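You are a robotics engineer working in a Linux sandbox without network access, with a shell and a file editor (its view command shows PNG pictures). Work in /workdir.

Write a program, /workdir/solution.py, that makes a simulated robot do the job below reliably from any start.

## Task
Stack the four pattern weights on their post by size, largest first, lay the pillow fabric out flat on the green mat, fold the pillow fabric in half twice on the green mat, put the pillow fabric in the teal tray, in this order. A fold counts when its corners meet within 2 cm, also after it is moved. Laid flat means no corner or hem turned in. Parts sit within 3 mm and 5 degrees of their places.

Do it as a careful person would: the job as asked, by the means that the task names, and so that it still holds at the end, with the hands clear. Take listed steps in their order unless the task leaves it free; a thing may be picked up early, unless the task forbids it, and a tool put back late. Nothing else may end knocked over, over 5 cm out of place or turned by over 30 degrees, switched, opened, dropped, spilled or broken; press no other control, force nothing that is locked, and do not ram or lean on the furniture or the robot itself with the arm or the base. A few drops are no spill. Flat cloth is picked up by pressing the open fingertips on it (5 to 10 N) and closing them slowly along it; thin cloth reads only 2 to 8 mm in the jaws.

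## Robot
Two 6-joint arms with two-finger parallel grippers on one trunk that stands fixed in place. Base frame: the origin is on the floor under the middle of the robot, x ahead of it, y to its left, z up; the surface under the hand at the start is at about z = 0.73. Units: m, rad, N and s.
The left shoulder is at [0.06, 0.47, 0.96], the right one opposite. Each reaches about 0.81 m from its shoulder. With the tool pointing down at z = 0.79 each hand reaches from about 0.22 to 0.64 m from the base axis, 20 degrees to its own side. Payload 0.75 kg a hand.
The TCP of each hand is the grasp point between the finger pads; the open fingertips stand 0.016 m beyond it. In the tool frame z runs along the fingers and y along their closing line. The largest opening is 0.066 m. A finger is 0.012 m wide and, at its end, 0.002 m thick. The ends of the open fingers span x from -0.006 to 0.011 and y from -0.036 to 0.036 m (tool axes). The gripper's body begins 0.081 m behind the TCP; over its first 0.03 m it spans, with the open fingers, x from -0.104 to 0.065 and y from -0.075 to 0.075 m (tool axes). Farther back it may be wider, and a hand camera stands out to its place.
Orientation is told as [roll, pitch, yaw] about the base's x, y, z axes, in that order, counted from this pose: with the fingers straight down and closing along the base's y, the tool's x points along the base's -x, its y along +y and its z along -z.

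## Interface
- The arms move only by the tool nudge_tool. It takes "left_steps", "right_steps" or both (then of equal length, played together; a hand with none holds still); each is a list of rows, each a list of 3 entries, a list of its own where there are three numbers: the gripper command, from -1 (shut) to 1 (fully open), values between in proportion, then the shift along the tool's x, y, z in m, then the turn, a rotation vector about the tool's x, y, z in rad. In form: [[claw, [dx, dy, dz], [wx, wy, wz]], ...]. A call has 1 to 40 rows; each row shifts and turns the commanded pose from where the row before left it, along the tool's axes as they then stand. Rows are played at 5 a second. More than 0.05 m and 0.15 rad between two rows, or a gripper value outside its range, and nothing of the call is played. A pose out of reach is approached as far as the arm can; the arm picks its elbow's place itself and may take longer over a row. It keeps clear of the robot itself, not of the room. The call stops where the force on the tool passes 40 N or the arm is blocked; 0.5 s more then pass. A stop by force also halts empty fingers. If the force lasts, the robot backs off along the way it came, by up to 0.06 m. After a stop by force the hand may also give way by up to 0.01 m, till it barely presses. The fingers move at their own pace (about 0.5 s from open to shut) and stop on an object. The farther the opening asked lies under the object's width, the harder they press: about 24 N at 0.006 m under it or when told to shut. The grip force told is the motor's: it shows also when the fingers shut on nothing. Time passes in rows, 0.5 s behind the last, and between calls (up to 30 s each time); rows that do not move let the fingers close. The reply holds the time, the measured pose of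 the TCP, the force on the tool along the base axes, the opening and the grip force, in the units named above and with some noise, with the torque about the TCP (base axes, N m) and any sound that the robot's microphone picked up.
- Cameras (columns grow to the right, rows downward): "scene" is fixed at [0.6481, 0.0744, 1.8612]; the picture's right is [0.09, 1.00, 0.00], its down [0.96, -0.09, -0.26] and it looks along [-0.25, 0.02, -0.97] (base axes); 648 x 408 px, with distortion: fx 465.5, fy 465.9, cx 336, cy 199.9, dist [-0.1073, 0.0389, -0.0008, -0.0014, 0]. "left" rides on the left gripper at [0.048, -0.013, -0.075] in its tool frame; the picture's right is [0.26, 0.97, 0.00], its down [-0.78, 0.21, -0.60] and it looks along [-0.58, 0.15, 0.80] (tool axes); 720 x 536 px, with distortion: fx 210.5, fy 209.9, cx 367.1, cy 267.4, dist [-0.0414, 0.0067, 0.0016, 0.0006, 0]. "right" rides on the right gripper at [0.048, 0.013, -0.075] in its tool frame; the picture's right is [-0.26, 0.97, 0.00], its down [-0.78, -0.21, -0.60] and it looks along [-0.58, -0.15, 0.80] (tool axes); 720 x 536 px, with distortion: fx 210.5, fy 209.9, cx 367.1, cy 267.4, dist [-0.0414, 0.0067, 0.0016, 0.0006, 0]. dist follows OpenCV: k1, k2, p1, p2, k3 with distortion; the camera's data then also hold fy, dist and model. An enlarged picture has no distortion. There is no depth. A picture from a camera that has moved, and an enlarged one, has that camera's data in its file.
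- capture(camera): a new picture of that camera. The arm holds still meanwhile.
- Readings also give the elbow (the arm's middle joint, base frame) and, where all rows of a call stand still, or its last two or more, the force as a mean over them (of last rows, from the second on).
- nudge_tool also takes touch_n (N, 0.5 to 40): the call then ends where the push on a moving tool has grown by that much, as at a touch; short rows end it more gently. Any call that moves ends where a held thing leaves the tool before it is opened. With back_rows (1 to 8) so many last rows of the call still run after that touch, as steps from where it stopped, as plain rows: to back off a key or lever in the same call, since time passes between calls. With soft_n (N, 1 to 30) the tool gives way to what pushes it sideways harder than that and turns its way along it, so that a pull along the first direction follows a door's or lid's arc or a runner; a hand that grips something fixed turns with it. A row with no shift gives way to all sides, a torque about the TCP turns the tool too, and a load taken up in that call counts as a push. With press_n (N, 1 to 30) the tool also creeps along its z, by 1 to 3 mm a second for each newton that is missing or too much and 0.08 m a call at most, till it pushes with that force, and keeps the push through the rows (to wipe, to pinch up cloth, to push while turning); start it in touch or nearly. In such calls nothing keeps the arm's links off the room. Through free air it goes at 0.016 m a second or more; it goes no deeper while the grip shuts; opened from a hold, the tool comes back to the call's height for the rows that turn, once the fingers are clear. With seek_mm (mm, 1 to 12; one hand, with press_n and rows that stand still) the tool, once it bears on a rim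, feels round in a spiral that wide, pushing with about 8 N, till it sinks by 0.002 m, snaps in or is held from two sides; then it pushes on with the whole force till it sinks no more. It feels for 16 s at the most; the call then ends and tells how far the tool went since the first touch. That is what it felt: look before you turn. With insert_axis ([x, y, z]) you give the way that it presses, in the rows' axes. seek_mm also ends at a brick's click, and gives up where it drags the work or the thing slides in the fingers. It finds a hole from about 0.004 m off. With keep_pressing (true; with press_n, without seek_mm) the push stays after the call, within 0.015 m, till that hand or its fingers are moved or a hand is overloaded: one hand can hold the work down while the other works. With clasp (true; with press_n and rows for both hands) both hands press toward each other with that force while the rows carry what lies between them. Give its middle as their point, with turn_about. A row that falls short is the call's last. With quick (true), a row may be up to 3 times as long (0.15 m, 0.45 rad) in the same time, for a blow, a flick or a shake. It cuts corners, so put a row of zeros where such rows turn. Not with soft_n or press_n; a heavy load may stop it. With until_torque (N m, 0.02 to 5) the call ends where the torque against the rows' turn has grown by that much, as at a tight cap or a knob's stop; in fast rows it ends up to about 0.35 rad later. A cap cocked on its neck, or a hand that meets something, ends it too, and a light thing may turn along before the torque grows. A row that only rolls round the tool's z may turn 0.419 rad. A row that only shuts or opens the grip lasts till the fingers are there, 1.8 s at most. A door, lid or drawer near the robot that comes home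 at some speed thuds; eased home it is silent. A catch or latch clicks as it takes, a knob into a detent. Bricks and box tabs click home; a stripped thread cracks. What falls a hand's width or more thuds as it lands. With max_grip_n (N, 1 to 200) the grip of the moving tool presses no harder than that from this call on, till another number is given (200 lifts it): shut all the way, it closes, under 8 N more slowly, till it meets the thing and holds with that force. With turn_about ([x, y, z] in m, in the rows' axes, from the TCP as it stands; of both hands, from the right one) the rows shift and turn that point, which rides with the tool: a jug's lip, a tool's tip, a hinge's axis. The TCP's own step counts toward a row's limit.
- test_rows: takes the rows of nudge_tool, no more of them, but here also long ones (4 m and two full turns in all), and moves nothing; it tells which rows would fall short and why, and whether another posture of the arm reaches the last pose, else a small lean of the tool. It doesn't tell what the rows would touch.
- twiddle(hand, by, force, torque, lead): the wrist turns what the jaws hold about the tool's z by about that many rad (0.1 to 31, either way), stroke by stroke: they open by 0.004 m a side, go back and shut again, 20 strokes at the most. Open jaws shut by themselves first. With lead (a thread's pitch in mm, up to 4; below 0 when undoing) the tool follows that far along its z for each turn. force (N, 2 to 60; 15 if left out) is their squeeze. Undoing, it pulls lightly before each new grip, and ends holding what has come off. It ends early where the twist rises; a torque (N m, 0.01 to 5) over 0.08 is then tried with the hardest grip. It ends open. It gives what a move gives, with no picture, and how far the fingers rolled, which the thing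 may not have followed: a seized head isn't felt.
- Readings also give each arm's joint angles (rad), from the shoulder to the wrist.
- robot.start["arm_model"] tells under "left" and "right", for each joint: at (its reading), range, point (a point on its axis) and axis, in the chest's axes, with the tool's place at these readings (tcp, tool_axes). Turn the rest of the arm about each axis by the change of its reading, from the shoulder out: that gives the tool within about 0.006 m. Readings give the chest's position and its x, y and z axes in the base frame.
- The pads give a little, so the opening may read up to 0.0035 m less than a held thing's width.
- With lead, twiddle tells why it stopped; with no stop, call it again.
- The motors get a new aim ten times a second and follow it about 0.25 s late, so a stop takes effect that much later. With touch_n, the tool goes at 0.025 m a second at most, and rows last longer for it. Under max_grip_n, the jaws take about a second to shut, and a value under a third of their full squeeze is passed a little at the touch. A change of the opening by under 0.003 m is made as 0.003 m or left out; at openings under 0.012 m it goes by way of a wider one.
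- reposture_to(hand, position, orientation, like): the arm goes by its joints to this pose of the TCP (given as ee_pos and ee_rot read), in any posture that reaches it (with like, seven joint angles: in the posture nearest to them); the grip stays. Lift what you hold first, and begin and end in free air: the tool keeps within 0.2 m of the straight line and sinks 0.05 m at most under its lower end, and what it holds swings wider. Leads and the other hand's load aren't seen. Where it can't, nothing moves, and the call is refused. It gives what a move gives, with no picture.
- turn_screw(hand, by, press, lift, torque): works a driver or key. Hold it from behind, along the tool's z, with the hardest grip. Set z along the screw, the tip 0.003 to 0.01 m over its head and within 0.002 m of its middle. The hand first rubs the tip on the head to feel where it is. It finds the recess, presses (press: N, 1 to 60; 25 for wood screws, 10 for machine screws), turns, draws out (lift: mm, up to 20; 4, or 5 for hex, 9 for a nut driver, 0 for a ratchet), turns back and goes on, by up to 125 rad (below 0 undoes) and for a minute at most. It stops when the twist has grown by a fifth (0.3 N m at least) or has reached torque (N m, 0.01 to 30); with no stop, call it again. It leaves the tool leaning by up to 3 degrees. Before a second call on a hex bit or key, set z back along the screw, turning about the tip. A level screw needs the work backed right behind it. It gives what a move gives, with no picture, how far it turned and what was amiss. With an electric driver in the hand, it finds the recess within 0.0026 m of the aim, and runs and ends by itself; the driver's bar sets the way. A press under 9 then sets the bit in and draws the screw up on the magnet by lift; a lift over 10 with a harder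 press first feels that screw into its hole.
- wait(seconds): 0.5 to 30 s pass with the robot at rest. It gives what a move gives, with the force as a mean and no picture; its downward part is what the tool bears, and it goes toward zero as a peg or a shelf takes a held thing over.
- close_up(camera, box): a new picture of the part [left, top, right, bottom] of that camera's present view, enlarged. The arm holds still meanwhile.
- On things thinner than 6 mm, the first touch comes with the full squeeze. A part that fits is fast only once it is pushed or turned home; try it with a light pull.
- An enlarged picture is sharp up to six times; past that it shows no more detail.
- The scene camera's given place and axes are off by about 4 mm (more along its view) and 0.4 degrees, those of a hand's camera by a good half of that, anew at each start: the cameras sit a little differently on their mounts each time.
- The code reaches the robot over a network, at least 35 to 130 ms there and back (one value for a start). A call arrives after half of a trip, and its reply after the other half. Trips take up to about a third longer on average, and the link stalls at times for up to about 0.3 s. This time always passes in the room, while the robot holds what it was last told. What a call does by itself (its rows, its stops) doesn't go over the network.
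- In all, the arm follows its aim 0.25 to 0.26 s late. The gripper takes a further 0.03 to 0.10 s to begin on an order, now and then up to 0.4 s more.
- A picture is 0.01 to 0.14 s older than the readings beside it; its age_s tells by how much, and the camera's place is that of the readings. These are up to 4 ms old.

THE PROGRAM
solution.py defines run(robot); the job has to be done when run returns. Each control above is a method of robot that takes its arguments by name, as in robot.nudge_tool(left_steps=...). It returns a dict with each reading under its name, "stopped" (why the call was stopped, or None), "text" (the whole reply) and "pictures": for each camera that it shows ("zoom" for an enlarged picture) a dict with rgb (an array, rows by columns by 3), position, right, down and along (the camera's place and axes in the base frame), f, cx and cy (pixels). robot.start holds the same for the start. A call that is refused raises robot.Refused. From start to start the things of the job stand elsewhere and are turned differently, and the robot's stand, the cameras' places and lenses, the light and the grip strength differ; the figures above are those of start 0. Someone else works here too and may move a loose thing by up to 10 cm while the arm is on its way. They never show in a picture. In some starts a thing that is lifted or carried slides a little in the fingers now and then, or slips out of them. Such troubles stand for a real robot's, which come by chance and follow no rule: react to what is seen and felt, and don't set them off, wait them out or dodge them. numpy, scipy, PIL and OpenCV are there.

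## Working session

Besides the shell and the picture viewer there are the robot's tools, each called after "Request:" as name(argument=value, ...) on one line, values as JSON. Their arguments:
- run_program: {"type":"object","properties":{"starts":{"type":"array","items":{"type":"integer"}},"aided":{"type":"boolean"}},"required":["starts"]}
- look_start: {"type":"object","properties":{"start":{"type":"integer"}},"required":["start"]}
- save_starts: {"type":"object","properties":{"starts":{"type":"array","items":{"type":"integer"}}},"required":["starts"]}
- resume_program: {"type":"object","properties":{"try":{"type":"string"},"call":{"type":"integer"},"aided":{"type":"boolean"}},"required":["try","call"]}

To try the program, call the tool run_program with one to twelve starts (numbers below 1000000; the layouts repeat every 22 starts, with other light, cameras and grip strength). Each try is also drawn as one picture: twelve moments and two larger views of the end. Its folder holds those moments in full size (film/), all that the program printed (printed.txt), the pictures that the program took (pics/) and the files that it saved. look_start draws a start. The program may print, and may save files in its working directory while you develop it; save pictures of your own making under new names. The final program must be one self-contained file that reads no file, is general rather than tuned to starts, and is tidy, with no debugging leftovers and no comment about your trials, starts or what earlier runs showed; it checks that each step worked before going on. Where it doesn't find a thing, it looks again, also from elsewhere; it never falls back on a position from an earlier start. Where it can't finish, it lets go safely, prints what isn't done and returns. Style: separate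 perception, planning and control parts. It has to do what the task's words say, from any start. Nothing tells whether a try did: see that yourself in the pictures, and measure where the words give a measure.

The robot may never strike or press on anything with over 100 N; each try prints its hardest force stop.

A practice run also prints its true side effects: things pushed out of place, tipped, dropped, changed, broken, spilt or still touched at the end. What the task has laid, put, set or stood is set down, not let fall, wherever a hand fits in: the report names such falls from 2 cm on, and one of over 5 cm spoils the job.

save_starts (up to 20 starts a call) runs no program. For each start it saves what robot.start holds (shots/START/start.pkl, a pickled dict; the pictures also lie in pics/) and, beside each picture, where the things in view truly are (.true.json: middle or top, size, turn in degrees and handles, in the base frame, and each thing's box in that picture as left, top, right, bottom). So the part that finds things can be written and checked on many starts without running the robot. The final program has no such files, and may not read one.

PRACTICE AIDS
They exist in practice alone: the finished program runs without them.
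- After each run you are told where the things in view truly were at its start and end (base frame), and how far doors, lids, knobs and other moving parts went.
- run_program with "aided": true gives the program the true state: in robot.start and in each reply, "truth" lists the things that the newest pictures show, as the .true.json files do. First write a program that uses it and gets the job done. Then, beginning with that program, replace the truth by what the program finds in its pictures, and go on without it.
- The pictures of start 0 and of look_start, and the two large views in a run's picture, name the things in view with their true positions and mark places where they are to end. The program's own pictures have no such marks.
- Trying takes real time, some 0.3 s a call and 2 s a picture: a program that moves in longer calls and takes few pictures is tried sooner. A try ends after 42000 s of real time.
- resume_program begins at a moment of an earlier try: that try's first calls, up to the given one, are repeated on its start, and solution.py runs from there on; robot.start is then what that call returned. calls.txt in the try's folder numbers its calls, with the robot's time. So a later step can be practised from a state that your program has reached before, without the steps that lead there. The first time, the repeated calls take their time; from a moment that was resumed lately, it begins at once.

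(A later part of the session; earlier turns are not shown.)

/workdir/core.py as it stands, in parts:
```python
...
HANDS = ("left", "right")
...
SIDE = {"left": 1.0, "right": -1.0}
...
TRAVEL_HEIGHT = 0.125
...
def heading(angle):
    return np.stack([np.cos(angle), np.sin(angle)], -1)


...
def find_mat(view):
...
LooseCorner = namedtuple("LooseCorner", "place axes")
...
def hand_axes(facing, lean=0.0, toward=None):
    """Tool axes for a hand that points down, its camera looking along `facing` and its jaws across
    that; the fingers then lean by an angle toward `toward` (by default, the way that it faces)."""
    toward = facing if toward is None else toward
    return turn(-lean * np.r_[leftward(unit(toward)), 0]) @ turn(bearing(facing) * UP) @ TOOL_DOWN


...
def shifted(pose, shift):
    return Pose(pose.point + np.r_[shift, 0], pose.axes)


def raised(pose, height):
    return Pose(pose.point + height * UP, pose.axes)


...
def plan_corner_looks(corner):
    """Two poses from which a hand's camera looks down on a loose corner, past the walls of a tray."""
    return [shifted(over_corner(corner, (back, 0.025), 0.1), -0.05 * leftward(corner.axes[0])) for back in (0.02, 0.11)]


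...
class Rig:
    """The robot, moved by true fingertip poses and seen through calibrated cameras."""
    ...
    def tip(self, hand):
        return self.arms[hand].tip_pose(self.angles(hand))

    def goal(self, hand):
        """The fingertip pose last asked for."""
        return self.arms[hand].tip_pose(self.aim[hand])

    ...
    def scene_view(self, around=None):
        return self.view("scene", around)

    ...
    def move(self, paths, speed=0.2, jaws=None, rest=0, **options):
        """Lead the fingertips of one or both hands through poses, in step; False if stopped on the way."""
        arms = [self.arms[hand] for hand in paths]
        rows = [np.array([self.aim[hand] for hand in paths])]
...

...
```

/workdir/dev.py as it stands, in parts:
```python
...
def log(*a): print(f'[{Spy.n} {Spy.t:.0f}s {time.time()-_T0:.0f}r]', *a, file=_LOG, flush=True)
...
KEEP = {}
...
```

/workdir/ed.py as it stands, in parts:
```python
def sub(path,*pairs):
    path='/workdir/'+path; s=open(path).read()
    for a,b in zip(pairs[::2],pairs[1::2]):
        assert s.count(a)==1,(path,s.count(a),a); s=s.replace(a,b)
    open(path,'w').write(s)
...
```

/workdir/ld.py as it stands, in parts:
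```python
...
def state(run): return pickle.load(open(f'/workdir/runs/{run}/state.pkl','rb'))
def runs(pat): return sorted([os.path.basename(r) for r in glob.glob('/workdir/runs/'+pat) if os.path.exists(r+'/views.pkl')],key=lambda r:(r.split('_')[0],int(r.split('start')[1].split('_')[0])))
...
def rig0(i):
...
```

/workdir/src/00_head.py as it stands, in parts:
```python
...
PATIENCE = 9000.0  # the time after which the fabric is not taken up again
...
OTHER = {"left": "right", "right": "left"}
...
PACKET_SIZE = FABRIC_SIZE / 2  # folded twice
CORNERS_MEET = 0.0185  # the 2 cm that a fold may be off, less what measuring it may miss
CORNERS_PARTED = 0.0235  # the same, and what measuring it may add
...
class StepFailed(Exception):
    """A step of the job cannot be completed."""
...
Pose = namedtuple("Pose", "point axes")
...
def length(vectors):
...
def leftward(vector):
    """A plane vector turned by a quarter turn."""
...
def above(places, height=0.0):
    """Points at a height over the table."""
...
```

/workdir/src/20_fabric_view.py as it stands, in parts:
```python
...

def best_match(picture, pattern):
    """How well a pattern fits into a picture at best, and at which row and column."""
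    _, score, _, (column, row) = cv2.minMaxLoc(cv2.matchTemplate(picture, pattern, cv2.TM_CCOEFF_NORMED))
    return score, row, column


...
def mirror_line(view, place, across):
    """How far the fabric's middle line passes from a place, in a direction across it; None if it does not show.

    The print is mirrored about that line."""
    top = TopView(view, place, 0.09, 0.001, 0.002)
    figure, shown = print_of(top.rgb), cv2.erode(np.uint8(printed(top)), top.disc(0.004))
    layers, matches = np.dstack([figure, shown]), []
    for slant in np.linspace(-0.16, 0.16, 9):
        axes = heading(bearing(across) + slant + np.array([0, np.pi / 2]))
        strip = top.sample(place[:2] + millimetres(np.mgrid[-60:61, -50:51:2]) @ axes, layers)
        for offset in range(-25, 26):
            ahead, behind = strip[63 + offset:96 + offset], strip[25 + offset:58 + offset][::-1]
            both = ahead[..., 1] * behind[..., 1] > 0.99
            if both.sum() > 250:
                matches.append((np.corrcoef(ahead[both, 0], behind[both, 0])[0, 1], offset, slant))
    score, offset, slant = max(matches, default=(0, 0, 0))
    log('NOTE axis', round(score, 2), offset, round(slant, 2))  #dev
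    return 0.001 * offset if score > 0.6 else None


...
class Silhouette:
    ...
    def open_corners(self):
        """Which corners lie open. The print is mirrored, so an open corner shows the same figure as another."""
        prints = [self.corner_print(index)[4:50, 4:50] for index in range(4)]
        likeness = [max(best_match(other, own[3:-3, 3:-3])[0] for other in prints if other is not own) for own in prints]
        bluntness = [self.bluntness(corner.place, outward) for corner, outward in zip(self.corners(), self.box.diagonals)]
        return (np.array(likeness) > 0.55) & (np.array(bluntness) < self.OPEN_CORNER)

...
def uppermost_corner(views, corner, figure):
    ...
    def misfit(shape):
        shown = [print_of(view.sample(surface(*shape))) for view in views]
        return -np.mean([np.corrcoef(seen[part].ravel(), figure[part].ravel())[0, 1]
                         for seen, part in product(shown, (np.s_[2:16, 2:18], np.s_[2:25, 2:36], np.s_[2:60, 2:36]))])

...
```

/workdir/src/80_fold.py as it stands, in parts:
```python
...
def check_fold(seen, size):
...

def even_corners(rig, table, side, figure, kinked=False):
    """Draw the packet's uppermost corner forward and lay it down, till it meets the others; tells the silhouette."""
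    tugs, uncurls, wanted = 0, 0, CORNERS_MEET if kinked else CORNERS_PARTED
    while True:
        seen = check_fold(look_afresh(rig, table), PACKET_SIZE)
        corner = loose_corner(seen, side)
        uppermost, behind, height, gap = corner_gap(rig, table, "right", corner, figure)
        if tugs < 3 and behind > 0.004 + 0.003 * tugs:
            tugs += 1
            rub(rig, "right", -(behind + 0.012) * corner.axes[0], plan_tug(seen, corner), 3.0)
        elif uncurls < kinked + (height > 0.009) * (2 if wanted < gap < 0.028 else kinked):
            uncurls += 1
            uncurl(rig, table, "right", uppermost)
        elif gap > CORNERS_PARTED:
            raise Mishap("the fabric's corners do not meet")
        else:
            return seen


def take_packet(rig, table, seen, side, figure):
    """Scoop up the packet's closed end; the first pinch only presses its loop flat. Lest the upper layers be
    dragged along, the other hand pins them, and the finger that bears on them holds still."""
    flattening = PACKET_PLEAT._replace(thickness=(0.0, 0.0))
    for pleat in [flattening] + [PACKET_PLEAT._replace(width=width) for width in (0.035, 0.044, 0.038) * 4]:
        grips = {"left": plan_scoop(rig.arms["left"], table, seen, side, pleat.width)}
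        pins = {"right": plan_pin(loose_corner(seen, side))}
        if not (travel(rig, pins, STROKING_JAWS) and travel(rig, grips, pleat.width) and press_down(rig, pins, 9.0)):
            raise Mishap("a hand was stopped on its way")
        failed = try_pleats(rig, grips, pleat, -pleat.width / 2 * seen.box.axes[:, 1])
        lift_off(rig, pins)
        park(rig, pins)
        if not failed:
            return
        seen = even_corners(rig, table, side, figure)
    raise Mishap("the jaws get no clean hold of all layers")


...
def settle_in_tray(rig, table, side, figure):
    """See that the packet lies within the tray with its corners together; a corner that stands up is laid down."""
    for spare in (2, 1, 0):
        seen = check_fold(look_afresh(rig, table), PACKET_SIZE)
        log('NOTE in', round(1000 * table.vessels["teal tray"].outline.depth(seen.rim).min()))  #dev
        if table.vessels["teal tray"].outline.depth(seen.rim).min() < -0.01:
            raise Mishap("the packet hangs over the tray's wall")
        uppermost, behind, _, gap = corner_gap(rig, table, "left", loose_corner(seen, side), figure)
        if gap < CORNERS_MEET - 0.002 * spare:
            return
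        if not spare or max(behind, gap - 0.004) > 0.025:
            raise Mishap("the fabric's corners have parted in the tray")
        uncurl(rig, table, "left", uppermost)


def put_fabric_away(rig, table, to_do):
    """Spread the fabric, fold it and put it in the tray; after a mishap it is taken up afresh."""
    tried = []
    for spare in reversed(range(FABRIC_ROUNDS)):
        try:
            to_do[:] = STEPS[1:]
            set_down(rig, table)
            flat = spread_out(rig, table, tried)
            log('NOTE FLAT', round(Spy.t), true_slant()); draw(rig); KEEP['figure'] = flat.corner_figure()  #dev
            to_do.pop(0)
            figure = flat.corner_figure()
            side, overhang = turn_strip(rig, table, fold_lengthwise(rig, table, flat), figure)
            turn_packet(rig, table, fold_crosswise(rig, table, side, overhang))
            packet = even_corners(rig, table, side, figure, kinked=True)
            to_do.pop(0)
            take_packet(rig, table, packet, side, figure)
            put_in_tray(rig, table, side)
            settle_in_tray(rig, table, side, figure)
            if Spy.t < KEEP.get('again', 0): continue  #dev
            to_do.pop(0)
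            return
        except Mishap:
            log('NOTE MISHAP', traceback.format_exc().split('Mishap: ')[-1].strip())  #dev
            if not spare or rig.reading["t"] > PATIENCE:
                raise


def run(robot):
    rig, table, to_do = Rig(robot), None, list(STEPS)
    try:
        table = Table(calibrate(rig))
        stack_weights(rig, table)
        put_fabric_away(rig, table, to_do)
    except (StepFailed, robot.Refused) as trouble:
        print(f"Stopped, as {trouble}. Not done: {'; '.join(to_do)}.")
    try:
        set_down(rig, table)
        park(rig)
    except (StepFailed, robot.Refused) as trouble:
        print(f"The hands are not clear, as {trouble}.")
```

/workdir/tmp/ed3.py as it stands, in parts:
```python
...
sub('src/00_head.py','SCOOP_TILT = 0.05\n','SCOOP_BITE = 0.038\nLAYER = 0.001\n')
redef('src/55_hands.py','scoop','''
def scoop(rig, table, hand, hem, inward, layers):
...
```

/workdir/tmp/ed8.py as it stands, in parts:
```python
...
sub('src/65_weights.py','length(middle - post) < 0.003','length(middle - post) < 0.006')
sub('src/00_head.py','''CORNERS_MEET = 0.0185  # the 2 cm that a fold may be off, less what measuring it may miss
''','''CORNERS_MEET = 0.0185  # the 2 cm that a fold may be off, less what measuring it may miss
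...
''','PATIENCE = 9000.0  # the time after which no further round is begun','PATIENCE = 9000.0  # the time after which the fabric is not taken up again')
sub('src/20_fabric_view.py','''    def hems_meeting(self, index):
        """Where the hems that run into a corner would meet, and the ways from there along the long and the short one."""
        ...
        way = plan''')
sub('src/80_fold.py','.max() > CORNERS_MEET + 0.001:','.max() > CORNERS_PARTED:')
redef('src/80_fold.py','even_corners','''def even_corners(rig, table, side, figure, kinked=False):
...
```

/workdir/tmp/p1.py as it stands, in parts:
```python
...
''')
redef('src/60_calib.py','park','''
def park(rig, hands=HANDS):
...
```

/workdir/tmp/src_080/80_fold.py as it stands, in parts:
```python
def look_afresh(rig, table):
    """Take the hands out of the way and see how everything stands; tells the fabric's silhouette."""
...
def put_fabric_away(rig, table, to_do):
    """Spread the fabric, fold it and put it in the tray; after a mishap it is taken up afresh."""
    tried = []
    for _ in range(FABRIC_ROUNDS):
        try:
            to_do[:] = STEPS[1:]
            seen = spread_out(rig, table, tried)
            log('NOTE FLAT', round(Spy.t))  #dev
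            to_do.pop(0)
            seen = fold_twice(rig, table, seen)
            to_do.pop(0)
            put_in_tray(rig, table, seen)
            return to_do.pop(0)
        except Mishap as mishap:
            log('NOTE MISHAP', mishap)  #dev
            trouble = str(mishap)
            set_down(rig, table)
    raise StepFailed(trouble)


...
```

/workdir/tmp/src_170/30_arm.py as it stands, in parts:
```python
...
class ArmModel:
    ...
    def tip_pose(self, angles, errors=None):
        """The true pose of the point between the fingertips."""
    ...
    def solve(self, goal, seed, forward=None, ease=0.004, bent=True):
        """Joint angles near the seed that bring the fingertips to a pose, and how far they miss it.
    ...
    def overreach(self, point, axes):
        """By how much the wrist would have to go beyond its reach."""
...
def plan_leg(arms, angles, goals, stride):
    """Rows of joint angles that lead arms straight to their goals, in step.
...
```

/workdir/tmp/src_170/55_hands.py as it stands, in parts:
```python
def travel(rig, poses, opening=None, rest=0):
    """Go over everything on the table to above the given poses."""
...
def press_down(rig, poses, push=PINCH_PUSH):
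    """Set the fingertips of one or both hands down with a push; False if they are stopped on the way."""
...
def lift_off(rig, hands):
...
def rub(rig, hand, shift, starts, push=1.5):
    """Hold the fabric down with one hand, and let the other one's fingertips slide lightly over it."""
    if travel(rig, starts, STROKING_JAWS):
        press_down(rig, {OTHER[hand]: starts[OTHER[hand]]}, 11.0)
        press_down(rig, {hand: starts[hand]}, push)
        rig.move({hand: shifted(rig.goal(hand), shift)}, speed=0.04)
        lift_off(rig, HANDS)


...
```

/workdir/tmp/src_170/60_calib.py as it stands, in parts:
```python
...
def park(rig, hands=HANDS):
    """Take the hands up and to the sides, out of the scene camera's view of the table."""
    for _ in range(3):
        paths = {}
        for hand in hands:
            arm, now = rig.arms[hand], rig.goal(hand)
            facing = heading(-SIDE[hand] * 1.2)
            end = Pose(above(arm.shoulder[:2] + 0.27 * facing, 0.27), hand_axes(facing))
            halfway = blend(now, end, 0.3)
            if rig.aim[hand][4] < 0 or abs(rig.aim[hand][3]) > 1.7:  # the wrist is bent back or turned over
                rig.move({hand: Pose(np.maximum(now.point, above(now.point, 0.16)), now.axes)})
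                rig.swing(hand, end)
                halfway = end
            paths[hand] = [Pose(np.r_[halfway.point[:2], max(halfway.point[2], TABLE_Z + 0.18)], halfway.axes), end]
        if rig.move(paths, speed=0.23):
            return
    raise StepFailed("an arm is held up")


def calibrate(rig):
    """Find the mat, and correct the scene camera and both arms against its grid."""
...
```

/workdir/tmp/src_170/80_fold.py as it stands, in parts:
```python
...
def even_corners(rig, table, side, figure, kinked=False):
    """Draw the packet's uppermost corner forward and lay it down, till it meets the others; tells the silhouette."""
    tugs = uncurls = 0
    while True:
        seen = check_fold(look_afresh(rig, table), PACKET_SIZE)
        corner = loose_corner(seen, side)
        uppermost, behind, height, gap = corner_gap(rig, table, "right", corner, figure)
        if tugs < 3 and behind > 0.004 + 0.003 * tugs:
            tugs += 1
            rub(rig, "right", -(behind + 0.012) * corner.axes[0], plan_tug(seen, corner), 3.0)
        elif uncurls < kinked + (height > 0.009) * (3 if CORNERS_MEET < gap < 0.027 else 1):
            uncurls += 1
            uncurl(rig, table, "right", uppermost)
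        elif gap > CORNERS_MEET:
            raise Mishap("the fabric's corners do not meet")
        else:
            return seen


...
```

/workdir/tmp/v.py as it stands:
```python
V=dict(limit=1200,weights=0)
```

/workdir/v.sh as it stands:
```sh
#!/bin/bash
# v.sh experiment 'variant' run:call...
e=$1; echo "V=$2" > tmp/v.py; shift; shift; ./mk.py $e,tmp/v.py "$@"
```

```bash
cd /workdir; cp -r src tmp/src_171; cat > tmp/ed10.py <<'E'
import sys; sys.path.insert(0,'/workdir')
from ed import *
sub('src/60_calib.py','''        if rig.move(paths, speed=0.23):
            return
    raise''','''        if rig.move(paths, speed=0.23):
            return
        for hand in hands:  # one that has come too near the trunk gets free only by going ahead
            point, axes = raised(rig.goal(hand), 0.02)
            rig.move({hand: Pose(np.r_[max(point[0], 0.32), point[1:]], axes)}, speed=0.24)
    raise''','''    park(rig)
    mat = find_mat(rig.scene_view())
    if mat is None:
        raise StepFailed("the green mat is not to be seen")
''','''    for _ in range(3):
        park(rig)
        mat = find_mat(rig.scene_view())
        if mat is not None:
            break
    else:
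        raise StepFailed("the green mat is not to be seen")
''')
sub('src/55_hands.py','''        press_down(rig, {OTHER[hand]: starts[OTHER[hand]]}, 11.0)
        press_down(rig, {hand: starts[hand]}, push)
        rig.move({hand: shifted(rig.goal(hand), shift)}, speed=0.04)
''','''        if press_down(rig, {OTHER[hand]: starts[OTHER[hand]]}, 11.0) and press_down(rig, {hand: starts[hand]}, push):
            rig.move({hand: shifted(rig.goal(hand), shift)}, speed=0.04)
''')
sub('src/20_fabric_view.py','''def best_match(''','''def likeness(one, other):
    """The correlation of two figures; zero if either is blank."""
    one, other = (figure.ravel() - figure.mean() for figure in (one, other))
    return one @ other / (length(one) * length(other) + 1e-3)


def best_match(''','np.corrcoef(ahead[both, 0], behind[both, 0])[0, 1]','likeness(ahead[both, 0], behind[both, 0])',
'''np.corrcoef(seen[part].ravel(), figure[part].ravel())[0, 1]''','likeness(seen[part], figure[part])',
'        likeness = [max(best','        matches = [max(best','np.array(likeness) >','np.array(matches) >')
sub('src/00_head.py','CORNERS_MEET = 0.0185','CORNERS_CLOSE = 0.0145  # corners that are nearer than this can only lose by being handled\nCORNERS_MEET = 0.0185')
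sub('src/80_fold.py','figure, kinked=False):','figure, wanted):','''    tugs, uncurls, wanted = 0, 0, CORNERS_MEET if kinked else CORNERS_PARTED
''','''    tugs = uncurls = 0
''','elif uncurls < kinked + (height > 0.009) * (2 if wanted < gap < 0.028 else kinked):','elif gap > wanted and uncurls < 1 + (height > 0.012):',
'seen = even_corners(rig, table, side, figure)','seen = even_corners(rig, table, side, figure, CORNERS_PARTED)','figure, kinked=True)','figure, CORNERS_CLOSE)',
'''    for spare in (2, 1, 0):
        seen = check_fold(look_afresh(rig, table), PACKET''','''    for wanted in (CORNERS_CLOSE, (CORNERS_CLOSE + CORNERS_MEET) / 2, CORNERS_MEET):
        seen = check_fold(look_afresh(rig, table), PACKET''','gap < CORNERS_MEET - 0.002 * spare:','gap < wanted:','if not spare or max(behind','if wanted == CORNERS_MEET or max(behind',
'''        except Mishap:
''','''        except Mishap as mishap:
''','''> PATIENCE:
                raise
''','''> PATIENCE:
                raise
            print(f"{rig.reading['t']:.0f} s: taking the fabric up again, as {mishap}.")
''')
E
python3 tmp/ed10.py; grep -n "likeness" src/*.py; cat > e39.py <<'E'
def main(robot):
    rig=Rig(robot); park(rig); KEEP.update(limit=100,off=np.zeros(3))
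    along=np.array([-0.09,1.0]); along/=length(along)
    for x,y in ((0.238,0.07),(0.225,0.04)):
        pose=Pose(above(np.array([x,y]),0.012),hand_axes(-leftward(along),0.33,-along))
        print(travel(rig,{'left':pose},0.006), rig.move({'left':pose},speed=0.11), rig.tip('left').point.round(3)); lift_off(rig,['left']); print(rig.tip('left').point.round(3))
        park(rig); print('parked',rig.tip('left').point.round(3))
E
./v.sh e39.py "dict()"
```

```text
src/20_fabric_view.py:153:        likeness = [max(best_match(other, own[3:-3, 3:-3])[0] for other in prints if other is not own) for own in prints]
src/20_fabric_view.py:155:        return (np.array(likeness) > 0.55) & (np.array(bluntness) < self.OPEN_CORNER)Traceback (most recent call last):
  File "/workdir/tmp/ed10.py", line 3, in <module>
    sub('src/60_calib.py','''        if rig.move(paths, speed=0.23):
    ~~~^^^^^^^^^^^^^^^^^^^^^^^^^^^^^^^^^^^^^^^^^^^^^^^^^^^^^^^^^^^^^
                return
                ^^^^^^
    ...<15 lines>...
            raise StepFailed("the green mat is not to be seen")
            ^^^^^^^^^^^^^^^^^^^^^^^^^^^^^^^^^^^^^^^^^^^^^^^^^^^
    ''')
    ^^^^
  File "/workdir/ed.py", line 4, in sub
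    assert s.count(a)==1,(path,s.count(a),a); s=s.replace(a,b)
           ^^^^^^^^^^^^^
AssertionError: ('/workdir/src/60_calib.py', 0, '    park(rig)\n    mat = find_mat(rig.scene_view())\n    if mat is None:\n        raise StepFailed("the green mat is not to be seen")\n')
```

Request:
run_program(starts=[273])

```text
start 273: the program ran to its end; ended at 24 s after 13 calls; force stops 0; side effects: none; picture: runs/172_start273/film.png
truly, at the start (base frame, m): weight post middle [0.588, -0.411, 0.772], turned -172.0 degrees; large pattern weight middle [0.381, -0.424, 0.744], turned 70.0 degrees; medium pattern weight middle [0.339, -0.336, 0.744], turned -109.0 degrees; small pattern weight middle [0.313, -0.41, 0.744], turned -109.0 degrees; tiny pattern weight middle [0.429, -0.358, 0.744], turned -109.0 degrees; pillow fabric middle [0.633, 0.353, 0.753], its own corners [[0.741, 0.412, 0.745], [0.577, 0.468, 0.739], [0.514, 0.306, 0.739], [0.706, 0.242, 0.747]], 27% lying open; green mat top [0.475, -0.025, 0.73], turned 90.0 degrees; fabric tray top [0.367, 0.395, 0.734], turned -91.0 degrees; pattern weight tray middle [0.37, -0.387, 0.736], turned -109.0 degrees
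truly, at the end (base frame, m): weight post middle [0.588, -0.411, 0.772], turned -172.0 degrees; large pattern weight middle [0.381, -0.424, 0.744], turned 70.0 degrees; medium pattern weight middle [0.339, -0.336, 0.744], turned -109.0 degrees; small pattern weight middle [0.313, -0.41, 0.744], turned -109.0 degrees; tiny pattern weight middle [0.429, -0.358, 0.744], turned -109.0 degrees; pillow fabric middle [0.633, 0.353, 0.753], its own corners [[0.741, 0.412, 0.745], [0.577, 0.468, 0.739], [0.514, 0.306, 0.739], [0.706, 0.242, 0.747]], 27% lying open; green mat top [0.475, -0.025, 0.73], turned 90.0 degrees; fabric tray top [0.367, 0.395, 0.734], turned -91.0 degrees; teal tray middle [0.367, 0.395, 0.75], turned -91.0 degrees; pattern weight tray middle [0.37, -0.387, 0.736], turned -109.0 degrees
True True [0.236 0.072 0.74 ]
[0.236 0.071 0.808]
parked [0.159 0.218 1.   ]
True False [0.223 0.041 0.75 ]
[0.222 0.043 0.813]
parked [0.156 0.219 1.   ]
```

```bash
cd /workdir; cat ed.py; grep -n "def calibrate" -A8 src/60_calib.py; diff -r src tmp/src_171 && echo same
```

```text
def sub(path,*pairs):
    path='/workdir/'+path; s=open(path).read()
    for a,b in zip(pairs[::2],pairs[1::2]):
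        assert s.count(a)==1,(path,s.count(a),a); s=s.replace(a,b)
    open(path,'w').write(s)
def redef(path,name,new=''):
    """replace a top-level def/class (or a method, when name starts with 4 spaces)"""
    import re
    path='/workdir/'+path; s=open(path).read(); ind=name[:len(name)-len(name.lstrip())]; name=name.strip()
    m=re.search(rf'^{ind}(def|class) {name}\b.*?(?=^ {{0,{len(ind)}}}\S|\Z)',s,re.S|re.M); assert m,name
    new=new.strip('\n'); tail=m.group(0)[len(m.group(0).rstrip('\n')):]
    open(path,'w').write(s[:m.start()]+(new+tail if new else '')+s[m.end():])
22:def calibrate(rig):
23-    """Find the mat, and correct the scene camera and both arms against its grid."""
24-    park(rig)
25-    where(rig)  #dev
26-    mat = find_mat(rig.scene_view())
27-    if mat is None:
28-        raise StepFailed("the green mat is not to be seen")
29-    for _ in range(3):
30-        view = rig.scene_view(above(mat.grown(0.02).corners))
same
```

```bash
cd /workdir; sed -i '25d' src/60_calib.py; python3 tmp/ed10.py && grep -n "likeness" src/*.py; cat > e39.py <<'E'
def main(robot):
    rig=Rig(robot); park(rig); KEEP.update(limit=100,off=np.zeros(3))
    along=np.array([-0.093,1.0]); along/=length(along)
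    for x,y in ((0.243,0.07),(0.236,0.07),(0.23,0.06)):
        pose=Pose(above(np.array([x,y]),0.003),hand_axes(-leftward(along),0.33,-along))
        print(travel(rig,{'left':pose},0.006), press_down(rig,{'left':pose},11.0), rig.tip('left').point.round(3)); lift_off(rig,['left']); print(rig.tip('left').point.round(3))
        park(rig); print('parked',rig.tip('left').point.round(3))
E
./v.sh e39.py "dict()"; grep -c "too near the trunk" solution.py
```

```text
src/20_fabric_view.py:13:def likeness(one, other):
src/20_fabric_view.py:61:                matches.append((likeness(ahead[both, 0], behind[both, 0]), offset, slant))
src/20_fabric_view.py:280:        return -np.mean([likeness(seen[part], figure[part])
1
```

Request:
run_program(starts=[273], aided=true)

```text
start 273: the program ran to its end; ended at 37 s after 22 calls; force stops 0; side effects: none; picture: runs/173_start273/film.png
truly, at the start (base frame, m): weight post middle [0.588, -0.411, 0.772], turned -172.0 degrees; large pattern weight middle [0.381, -0.424, 0.744], turned 70.0 degrees; medium pattern weight middle [0.339, -0.336, 0.744], turned -109.0 degrees; small pattern weight middle [0.313, -0.41, 0.744], turned -109.0 degrees; tiny pattern weight middle [0.429, -0.358, 0.744], turned -109.0 degrees; pillow fabric middle [0.633, 0.353, 0.753], its own corners [[0.741, 0.412, 0.745], [0.577, 0.468, 0.739], [0.514, 0.306, 0.739], [0.706, 0.242, 0.747]], 27% lying open; green mat top [0.475, -0.025, 0.73], turned 90.0 degrees; fabric tray top [0.367, 0.395, 0.734], turned -91.0 degrees; pattern weight tray middle [0.37, -0.387, 0.736], turned -109.0 degrees
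truly, at the end (base frame, m): weight post middle [0.588, -0.411, 0.772], turned -172.0 degrees; large pattern weight middle [0.381, -0.424, 0.744], turned 70.0 degrees; medium pattern weight middle [0.339, -0.336, 0.744], turned -109.0 degrees; small pattern weight middle [0.313, -0.41, 0.744], turned -109.0 degrees; tiny pattern weight middle [0.429, -0.358, 0.744], turned -109.0 degrees; pillow fabric middle [0.633, 0.353, 0.753], its own corners [[0.741, 0.412, 0.745], [0.577, 0.468, 0.739], [0.514, 0.306, 0.739], [0.706, 0.242, 0.747]], 27% lying open; green mat top [0.475, -0.025, 0.73], turned 90.0 degrees; fabric tray top [0.367, 0.395, 0.734], turned -91.0 degrees; teal tray middle [0.367, 0.395, 0.75], turned -91.0 degrees; pattern weight tray middle [0.37, -0.387, 0.736], turned -109.0 degrees
True True [0.242 0.073 0.73 ]
[0.24  0.073 0.797]
parked [0.156 0.219 1.   ]
True False [0.234 0.073 0.74 ]
[0.232 0.073 0.807]
parked [0.158 0.217 1.001]
True False [0.23  0.06  0.751]
[0.228 0.062 0.814]
parked [0.158 0.219 1.   ]
```

```bash
cd /workdir; grep -v STOP runs/173_start273/log.txt | cut -c1-220
```

```text
[6 10s 6r]    left [0.2417 0.0733 0.7301] err [ 0.3 -2.4  4. ] [-0.4 -0.1 -0.1] F [-0.9, 0.7, 12.2] o 0.0054 q [1.07 0.55 1.99 0.4  0.33 0.8 ]
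[7 11s 7r]    left [0.242  0.0728 0.7301] err [ 0.7 -2.9  6.9] [-0.6 -0.  -0.1] F [-3.8, 10.8, 23.6] o 0.0065 q [1.07 0.56 1.99 0.42 0.33 0.78]
[12 21s 15r]    >> nudge_tool ["left hand out of reach, approached as far as the arm can: row 1 (row 1: the arm would meet the robot's body; short by 0.01 m and 0.017 rad)"]
[18 31s 24r]    >> nudge_tool ["left hand out of reach, approached as far as the arm can: row 5 (row 5: the arm would meet the robot's body; short by 0.007 m and 0.0 rad)"]
[22 37s 29r] end
```

```bash
cd /workdir; cat > e39.py <<'E'
def main(robot):
    rig=Rig(robot); park(rig); KEEP.update(limit=100,off=np.zeros(3))
    along=np.array([-0.093,1.0]); along/=length(along)
    for x,y in ((0.240,0.07),(0.238,0.07),(0.241,0.04),(0.238,0.02)):
        pose=Pose(above(np.array([x,y]),0.003),hand_axes(-leftward(along),0.33,-along))
        print(travel(rig,{'left':pose},0.006), press_down(rig,{'left':pose},11.0), rig.tip('left').point.round(3))
        rig.move({'right':raised(rig.goal('right'),0.005)}); lift_off(rig,['left']); print(rig.tip('left').point.round(3))
        park(rig); print('parked',rig.tip('left').point.round(3))
E
./v.sh e39.py "dict()"
```

```text
(no output)
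```

Request:
run_program(starts=[273], aided=true)

```text
start 273: the program ran to its end; ended at 53 s after 35 calls; force stops 0; side effects: none; picture: runs/174_start273/film.png
truly, at the start (base frame, m): weight post middle [0.588, -0.411, 0.772], turned -172.0 degrees; large pattern weight middle [0.381, -0.424, 0.744], turned 70.0 degrees; medium pattern weight middle [0.339, -0.336, 0.744], turned -109.0 degrees; small pattern weight middle [0.313, -0.41, 0.744], turned -109.0 degrees; tiny pattern weight middle [0.429, -0.358, 0.744], turned -109.0 degrees; pillow fabric middle [0.633, 0.353, 0.753], its own corners [[0.741, 0.412, 0.745], [0.577, 0.468, 0.739], [0.514, 0.306, 0.739], [0.706, 0.242, 0.747]], 27% lying open; green mat top [0.475, -0.025, 0.73], turned 90.0 degrees; fabric tray top [0.367, 0.395, 0.734], turned -91.0 degrees; pattern weight tray middle [0.37, -0.387, 0.736], turned -109.0 degrees
truly, at the end (base frame, m): weight post middle [0.588, -0.411, 0.772], turned -172.0 degrees; large pattern weight middle [0.381, -0.424, 0.744], turned 70.0 degrees; medium pattern weight middle [0.339, -0.336, 0.744], turned -109.0 degrees; small pattern weight middle [0.313, -0.41, 0.744], turned -109.0 degrees; tiny pattern weight middle [0.429, -0.358, 0.744], turned -109.0 degrees; pillow fabric middle [0.633, 0.353, 0.753], its own corners [[0.741, 0.412, 0.745], [0.577, 0.468, 0.739], [0.514, 0.306, 0.739], [0.706, 0.242, 0.747]], 27% lying open; green mat top [0.475, -0.025, 0.73], turned 90.0 degrees; fabric tray top [0.367, 0.395, 0.734], turned -91.0 degrees; teal tray middle [0.367, 0.395, 0.75], turned -91.0 degrees; pattern weight tray middle [0.37, -0.387, 0.736], turned -109.0 degrees
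True False [0.239 0.071 0.73 ]
[0.238 0.073 0.793]
parked [0.157 0.218 1.   ]
True False [0.238 0.071 0.736]
[0.236 0.069 0.803]
parked [0.158 0.22  1.001]
True False [0.241 0.042 0.73 ]
[0.239 0.043 0.792]
parked [0.158 0.218 1.   ]
True False [0.238 0.023 0.73 ]
[0.238 0.025 0.791]
parked [0.159 0.219 1.   ]
```

```bash
cd /workdir; grep -v STOP runs/174_start273/log.txt | cut -c1-220
```

```text
[6 10s 9r]    >> nudge_tool ["left hand out of reach, approached as far as the arm can: row 2 (row 2: the arm would meet the robot's body; short by 0.009 m and 0.017 rad)"]
[14 22s 19r]    >> nudge_tool ["left hand out of reach, approached as far as the arm can: row 1 (row 1: the arm would meet the robot's body; short by 0.006 m and 0.0 rad)"]
[22 35s 29r]    >> nudge_tool ["left hand out of reach, approached as far as the arm can: row 2 (row 2: the arm would meet the robot's body; short by 0.012 m and 0.035 rad)"]
[30 47s 40r]    >> nudge_tool ["left hand out of reach, approached as far as the arm can: row 2 (row 2: the arm would meet the robot's body; short by 0.011 m and 0.035 rad)"]
[35 53s 45r] end
```

```bash
cd /workdir; H=1 python3 tmp/hv.py 169 4 169:243:273,275 169:250:325,327 171:268:455,457 171:275:214,216 2>&1 | tail -3; for r in 169_start243 169_start250; do grep -E "NOTE (gap|fit|ruck|MISHAP)" runs/$r/log.txt | head -12 | cut -c1-150; done
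```

```text
[245 355s 977r] NOTE ruck 0.94 0.62
[245 355s 977r] NOTE fit 0.91 [ 9.9 -0.3  0.3 -0.3]
[245 355s 977r] NOTE gap 7 [7,2,2] true 9 [[7,3,3],[5,4,1],[0,-2,2],[2,2,3]]
[261 378s 1006r] NOTE ruck 0.95 0.64
[261 378s 1007r] NOTE fit 0.91 [ 3.7 -0.   0.1  0.1]
[261 378s 1007r] NOTE gap 9 [4,4,8] true 8 [[4,6,4],[6,3,1],[0,-1,2],[2,3,3]]
[275 404s 1055r] NOTE ruck 0.95 0.64
[275 404s 1055r] NOTE fit 0.76 [12.6 -0.4  0.7 -0.2]
[275 404s 1055r] NOTE MISHAP the packet's corners do not lie open on each other
[532 765s 2010r] NOTE ruck 0.92 0.73
[532 765s 2010r] NOTE fit 0.93 [ 6.4 -0.2  0.6  0.2]
[532 765s 2010r] NOTE gap 36 [30,-1,20] true 33 [[0,0,5],[14,7,6],[31,-2,17],[19,-4,1]]
[298 440s 1098r] NOTE ruck 0.95 0.86
[298 440s 1098r] NOTE fit 0.94 [ 9.9 -0.1 -0.1  0.2]
[298 440s 1098r] NOTE gap 20 [18,1,9] true 19 [[19,-2,4],[11,-3,1],[7,-6,2],[0,0,4]]
[313 462s 1129r] NOTE ruck 0.96 0.86
[313 462s 1129r] NOTE fit 0.95 [ 9.2  0.  -0.2  0.2]
[313 462s 1129r] NOTE gap 14 [3,6,8] true 12 [[3,4,4],[12,-2,1],[5,-5,2],[0,-1,3]]
[327 497s 1195r] NOTE ruck 0.95 0.84
[327 497s 1195r] NOTE fit 0.75 [13.9  0.   1.4  0.1]
[327 497s 1195r] NOTE MISHAP the packet's corners do not lie open on each other
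[449 675s 1655r] NOTE MISHAP a corner has slipped out
```

View /workdir/tmp/a.png

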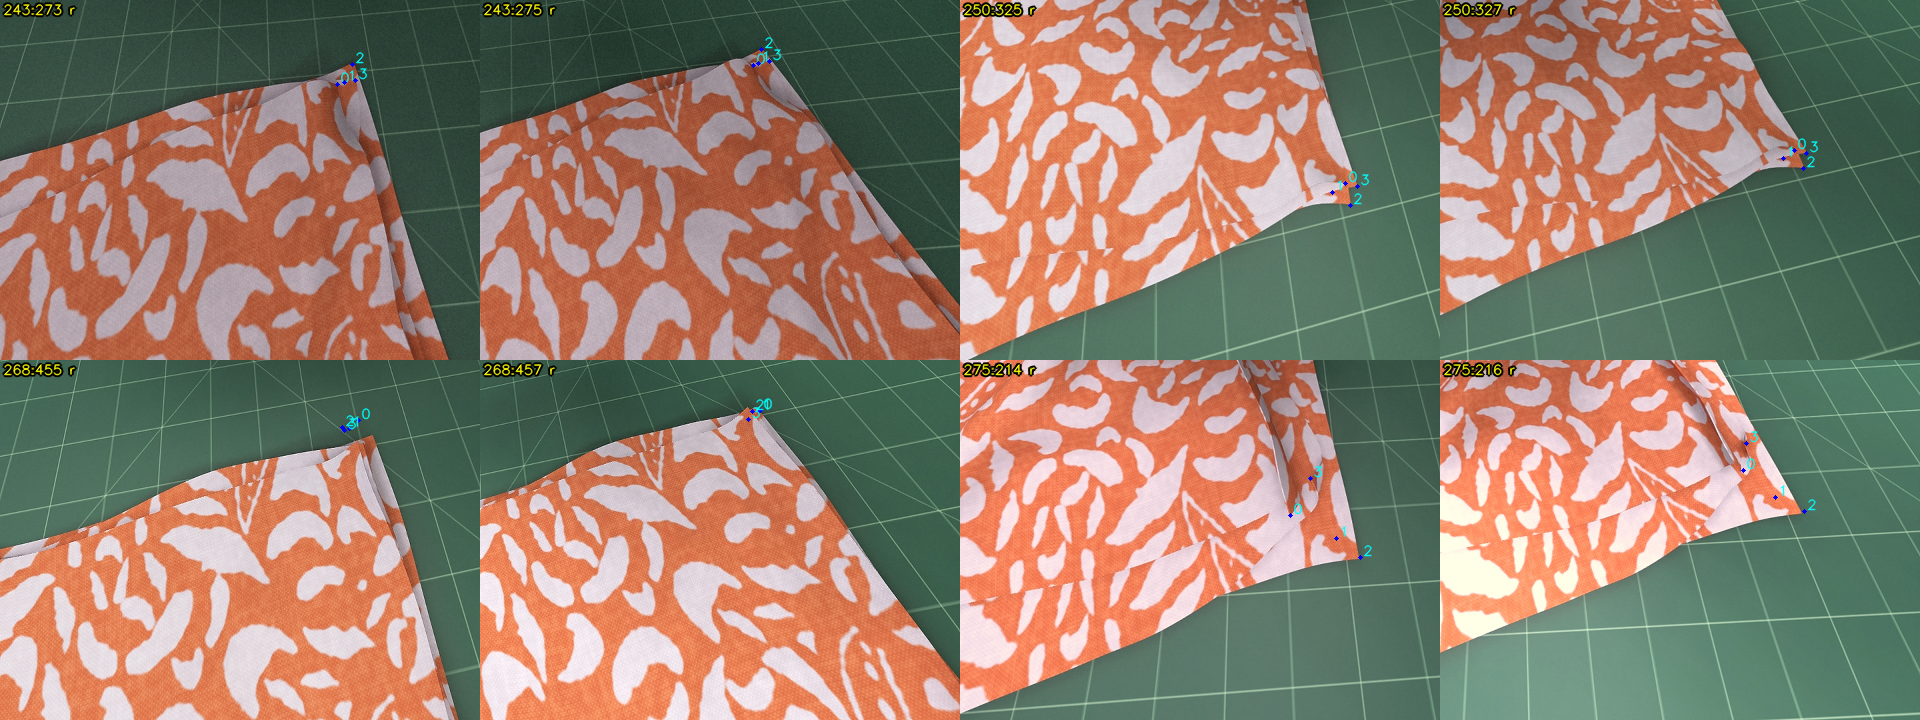

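```bash
cd /workdir; sed -n 1,40p src/30_arm.py; sed -n 30,45p ld.py; cat > tmp/t10.py <<'E'
import sys; sys.path.insert(0,'/workdir')
from ld import *
rig=rig0(3); arm=rig.arms['right']; print(arm.limits)
facing=heading(1.2); parkp=Pose(above(arm.shoulder[:2]+0.27*facing,0.27),hand_axes(facing)); q0=arm.solve(parkp,rig.aim['right'])[0]
for side,x,y in (('left',0.448,-0.022),('left',0.47,-0.08),('left',0.5,-0.03),('left',0.55,0.0),('right',0.29,-0.05),('right',0.34,-0.02),('right',0.4,0.0)):
    c=LooseCorner(np.array([x,y]),np.array([[0,1.],[-SIDE[side],0]])); q=q0
    for p in plan_corner_looks(c):
        p=Pose(above(p.point,TRAVEL_HEIGHT),p.axes)
        rows=plan_leg([arm],np.array([q]),[p],0.046); q=rows[-1,0]; t=arm.tip_pose(q)
        print(side,x,y,'over',round(float(arm.overreach(*p)),3),'rows',len(rows),'miss',(1000*(t.point-p.point)).round(),'lean',length(t.axes[:2,2]).round(2),'elbow',rows[-5:,0,2].round(2))
E
python3 tmp/t10.py
```

```text
# ======================================================================== planning

class ArmModel:
    """One arm's kinematics, both as its motors read and as it truly stands."""

    JOINTS = [0, 1, 3, 4, 5, 6]
    LEAST_ELBOW_BEND = 0.45
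    LEAST_WRIST_BEND = 0.1
    STIFFNESS = np.array([400.0, 400.0, 400.0, 100.0, 100.0, 10.0])  # N m / rad
    # Expected size of each error: joint zeros, sag per lever, base shift and turn, camera shift and turn.
    ERROR_SIZES = np.repeat([0.015, 0.05, 0.02, 0.01, 0.015, 0.002, 0.003], [3, 3, 6, 3, 3, 3, 3])

    def __init__(self, told, chest):
        self.zero = np.array(told["at"])[self.JOINTS]
        self.limits = np.array(told["range"])[self.JOINTS].T + [[0.025], [-0.025]]
        self.limits[0, 2] = self.LEAST_ELBOW_BEND
        self.pivots = chest.point + np.array(told["point"])[self.JOINTS] @ chest.axes.T
        self.spindles = unit(np.array(told["axis"])[self.JOINTS] @ chest.axes.T)
        self.tool = Pose(chest.point + chest.axes @ told["tcp"],
                         turn(turn_vector(chest.axes @ np.array(told["tool_axes"]).T)))
        self.shoulder = self.pivots[1]
        self.hand_length = length(self.tool.point - self.pivots[4]) + FINGERTIP[2]
        self.errors = np.zeros(len(self.ERROR_SIZES))
        self.mount = None

    def chain(self, angles):
        """The TCP as the motors read it, with each joint's pivot and axis."""
        axes, shift, pivots, spindles = np.eye(3), np.zeros(3), [], []
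        for pivot, spindle, angle in zip(self.pivots, self.spindles, angles - self.zero):
            pivots.append(axes @ pivot + shift)
            spindles.append(axes @ spindle)
            axes = axes @ turn(spindle * angle)
            shift = pivots[-1] - axes @ pivot
        return Pose(axes @ self.tool.point + shift, axes @ self.tool.axes), np.array(pivots), np.array(spindles)

    def read_pose(self, angles):
        return self.chain(angles)[0]

    def tip_pose(self, angles, errors=None):
        """The true pose of the point between the fingertips."""
def rig0(i):
    class R: pass
    r=R(); r.start=start(i); return Rig(r)
[[-3.0293 -1.7901  0.45   -3.0293 -1.8076 -3.0293]
 [ 3.0293  1.1967  3.0817  3.0293  2.1741  3.0293]]
left 0.448 -0.022 over 0.052 rows 14 miss [-4. -5. -1.] lean 0.13 elbow [0.85 0.72 0.58 0.45 0.45]
left 0.448 -0.022 over 0.122 rows 3 miss [-11. -15.  -3.] lean 0.39 elbow [0.45 0.45 0.45]
left 0.47 -0.08 over 0.026 rows 13 miss [-1. -1. -0.] lean 0.03 elbow [1.02 0.87 0.73 0.59 0.45]
left 0.47 -0.08 over 0.091 rows 2 miss [ -8. -10.  -2.] lean 0.28 elbow [0.45 0.45]
left 0.5 -0.03 over 0.082 rows 14 miss [-8. -8. -2.] lean 0.24 elbow [0.84 0.71 0.57 0.45 0.45]
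left 0.5 -0.03 over 0.148 rows 3 miss [-16. -18.  -3.] lean 0.48 elbow [0.45 0.45 0.45]
left 0.55 0.0 over 0.139 rows 15 miss [-16. -15.  -3.] lean 0.44 elbow [0.59 0.45 0.45 0.45 0.45]
left 0.55 0.0 over 0.203 rows 4 miss [-26. -29.  -4.] lean 0.65 elbow [0.45 0.45 0.45 0.45]
right 0.29 -0.05 over -0.037 rows 10 miss [-0. -0. -0.] lean 0.0 elbow [1.6  1.49 1.36 1.22 1.08]
right 0.29 -0.05 over 0.039 rows 5 miss [-2. -3. -1.] lean 0.08 elbow [0.95 0.83 0.7  0.58 0.45]
right 0.34 -0.02 over 0.017 rows 13 miss [-0. -0. -0.] lean 0.0 elbow [1.02 0.87 0.73 0.59 0.45]
right 0.34 -0.02 over 0.091 rows 2 miss [ -0.  -1. -48.] lean 0.51 elbow [0.45 0.45]
right 0.4 0.0 over 0.07 rows 14 miss [-6. -7. -2.] lean 0.2 elbow [0.84 0.71 0.58 0.45 0.45]
right 0.4 0.0 over 0.141 rows 3 miss [-13. -18.  -3.] lean 0.45 elbow [0.45 0.45 0.45]
```

```bash
cd /workdir; cat > tmp/t11.py <<'E'
import sys; sys.path.insert(0,'/workdir')
from ld import *
rig=rig0(3); arm=rig.arms['right']
facing=heading(1.2); parkp=Pose(above(arm.shoulder[:2]+0.27*facing,0.27),hand_axes(facing)); q0=arm.solve(parkp,rig.aim['right'])[0]
c=LooseCorner(np.array([0.34,-0.02]),np.array([[0,1.],[1,0]])); q=q0
P=[Pose(above(p.point,TRAVEL_HEIGHT),p.axes) for p in plan_corner_looks(c)]
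q=plan_leg([arm],np.array([q]),[P[0]],0.046)[-1,0]
rows=plan_leg([arm],np.array([q]),[P[1]],0.046); print(rows[:,0])
def fw(a): print(a.round(3)); return arm.tip_pose(a)
print(arm.solve(P[1],rows[0,0],fw))
E
python3 tmp/t11.py
```

```text
[[0.7897 1.1967 0.45   0.5331 1.4262 0.7352]
 [0.8587 1.1967 0.45   0.4848 1.2359 0.7637]]
[0.79  1.197 0.45  0.533 1.426 0.735]
[0.846 1.197 0.45  0.527 1.275 0.786]
[0.852 1.197 0.45  0.509 1.249 0.764]
[0.855 1.197 0.45  0.497 1.241 0.762]
[0.857 1.197 0.45  0.491 1.238 0.763]
[0.858 1.197 0.45  0.488 1.237 0.763]
[0.858 1.197 0.45  0.486 1.236 0.763]
[0.859 1.197 0.45  0.485 1.236 0.764]
[0.859 1.197 0.45  0.485 1.236 0.764]
[0.859 1.197 0.45  0.485 1.236 0.764]
(array([0.8587, 1.1967, 0.45  , 0.4848, 1.2359, 0.7637]), 0.07207354219933584)
```

```bash
cd /workdir; sed -n 1,60p dev.py | cut -c1-260 | grep -n -i "states" ; cat > tmp/t12.py <<'E'
import sys; sys.path.insert(0,'/workdir')
from ld import *
for r in runs('171_*'):
    S=state(r)['states']; L=open(f'runs/{r}/log.txt').read().split('\n'); out=[];tot=0
    prev={}
    for n in sorted(S):
        s=S[n]; s=pickle.loads(s) if isinstance(s,bytes) else s
        for h in HANDS:
            q=s['aim'][h]
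            if h in prev and np.allclose(prev[h],q): continue
            prev[h]=q
            tot+=q[2]<0.4501
            if q[2]<0.4501 and q[1]>1.195:
                notes=[l.split('] ',1)[1][:28] for l in L if l.startswith('[') and l[1:].split()[0].isdigit() and n<=int(l[1:].split()[0])<n+8 and ('NOTE' in l or 'PINCH' in l or 'closer' in l)]
                out.append((n,h[0],notes[:1]))
    print(r,len(S),tot,out)
E
python3 tmp/t12.py
```

```text
9:    n = 0; t = 0.; truth = {}; rig = None; states = {}
23:                Spy.states[Spy.n] = pickle.dumps(d)
171_start264 994 26 [(482, 'r', []), (780, 'r', ['NOTE ruck 0.93 0.8']), (797, 'r', ['NOTE ruck 0.97 0.86']), (821, 'r', ['NOTE ruck 0.96 0.86']), (941, 'r', ['NOTE ruck 0.96 0.82'])]
171_start265 776 28 [(438, 'r', ['NOTE ruck 0.95 0.67']), (452, 'r', ['NOTE ruck 0.95 0.66']), (475, 'r', ['NOTE ruck 0.96 0.73']), (491, 'r', ['NOTE ruck 0.96 0.72']), (507, 'r', ['NOTE ruck 0.95 0.69']), (523, 'r', ['NOTE ruck 0.96 0.69']), (546, 'r', ['NOTE ruck 0.96 0.7']), (562, 'r', ['NOTE ruck 0.95 0.69']), (578, 'r', ['NOTE ruck 0.96 0.69']), (594, 'r', ['NOTE ruck 0.96 0.7'])]
171_start266 806 1 []
171_start267 872 2 [(478, 'r', ['NOTE ruck 0.96 1.0'])]
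171_start268 882 9 [(394, 'r', ['NOTE ruck 0.93 0.76'])]
171_start269 354 6 []
171_start270 341 5 []
171_start271 418 4 []
171_start272 886 31 [(488, 'l', []), (537, 'r', [])]
171_start273 248 2 []
171_start274 842 3 []
171_start275 877 2 []
```

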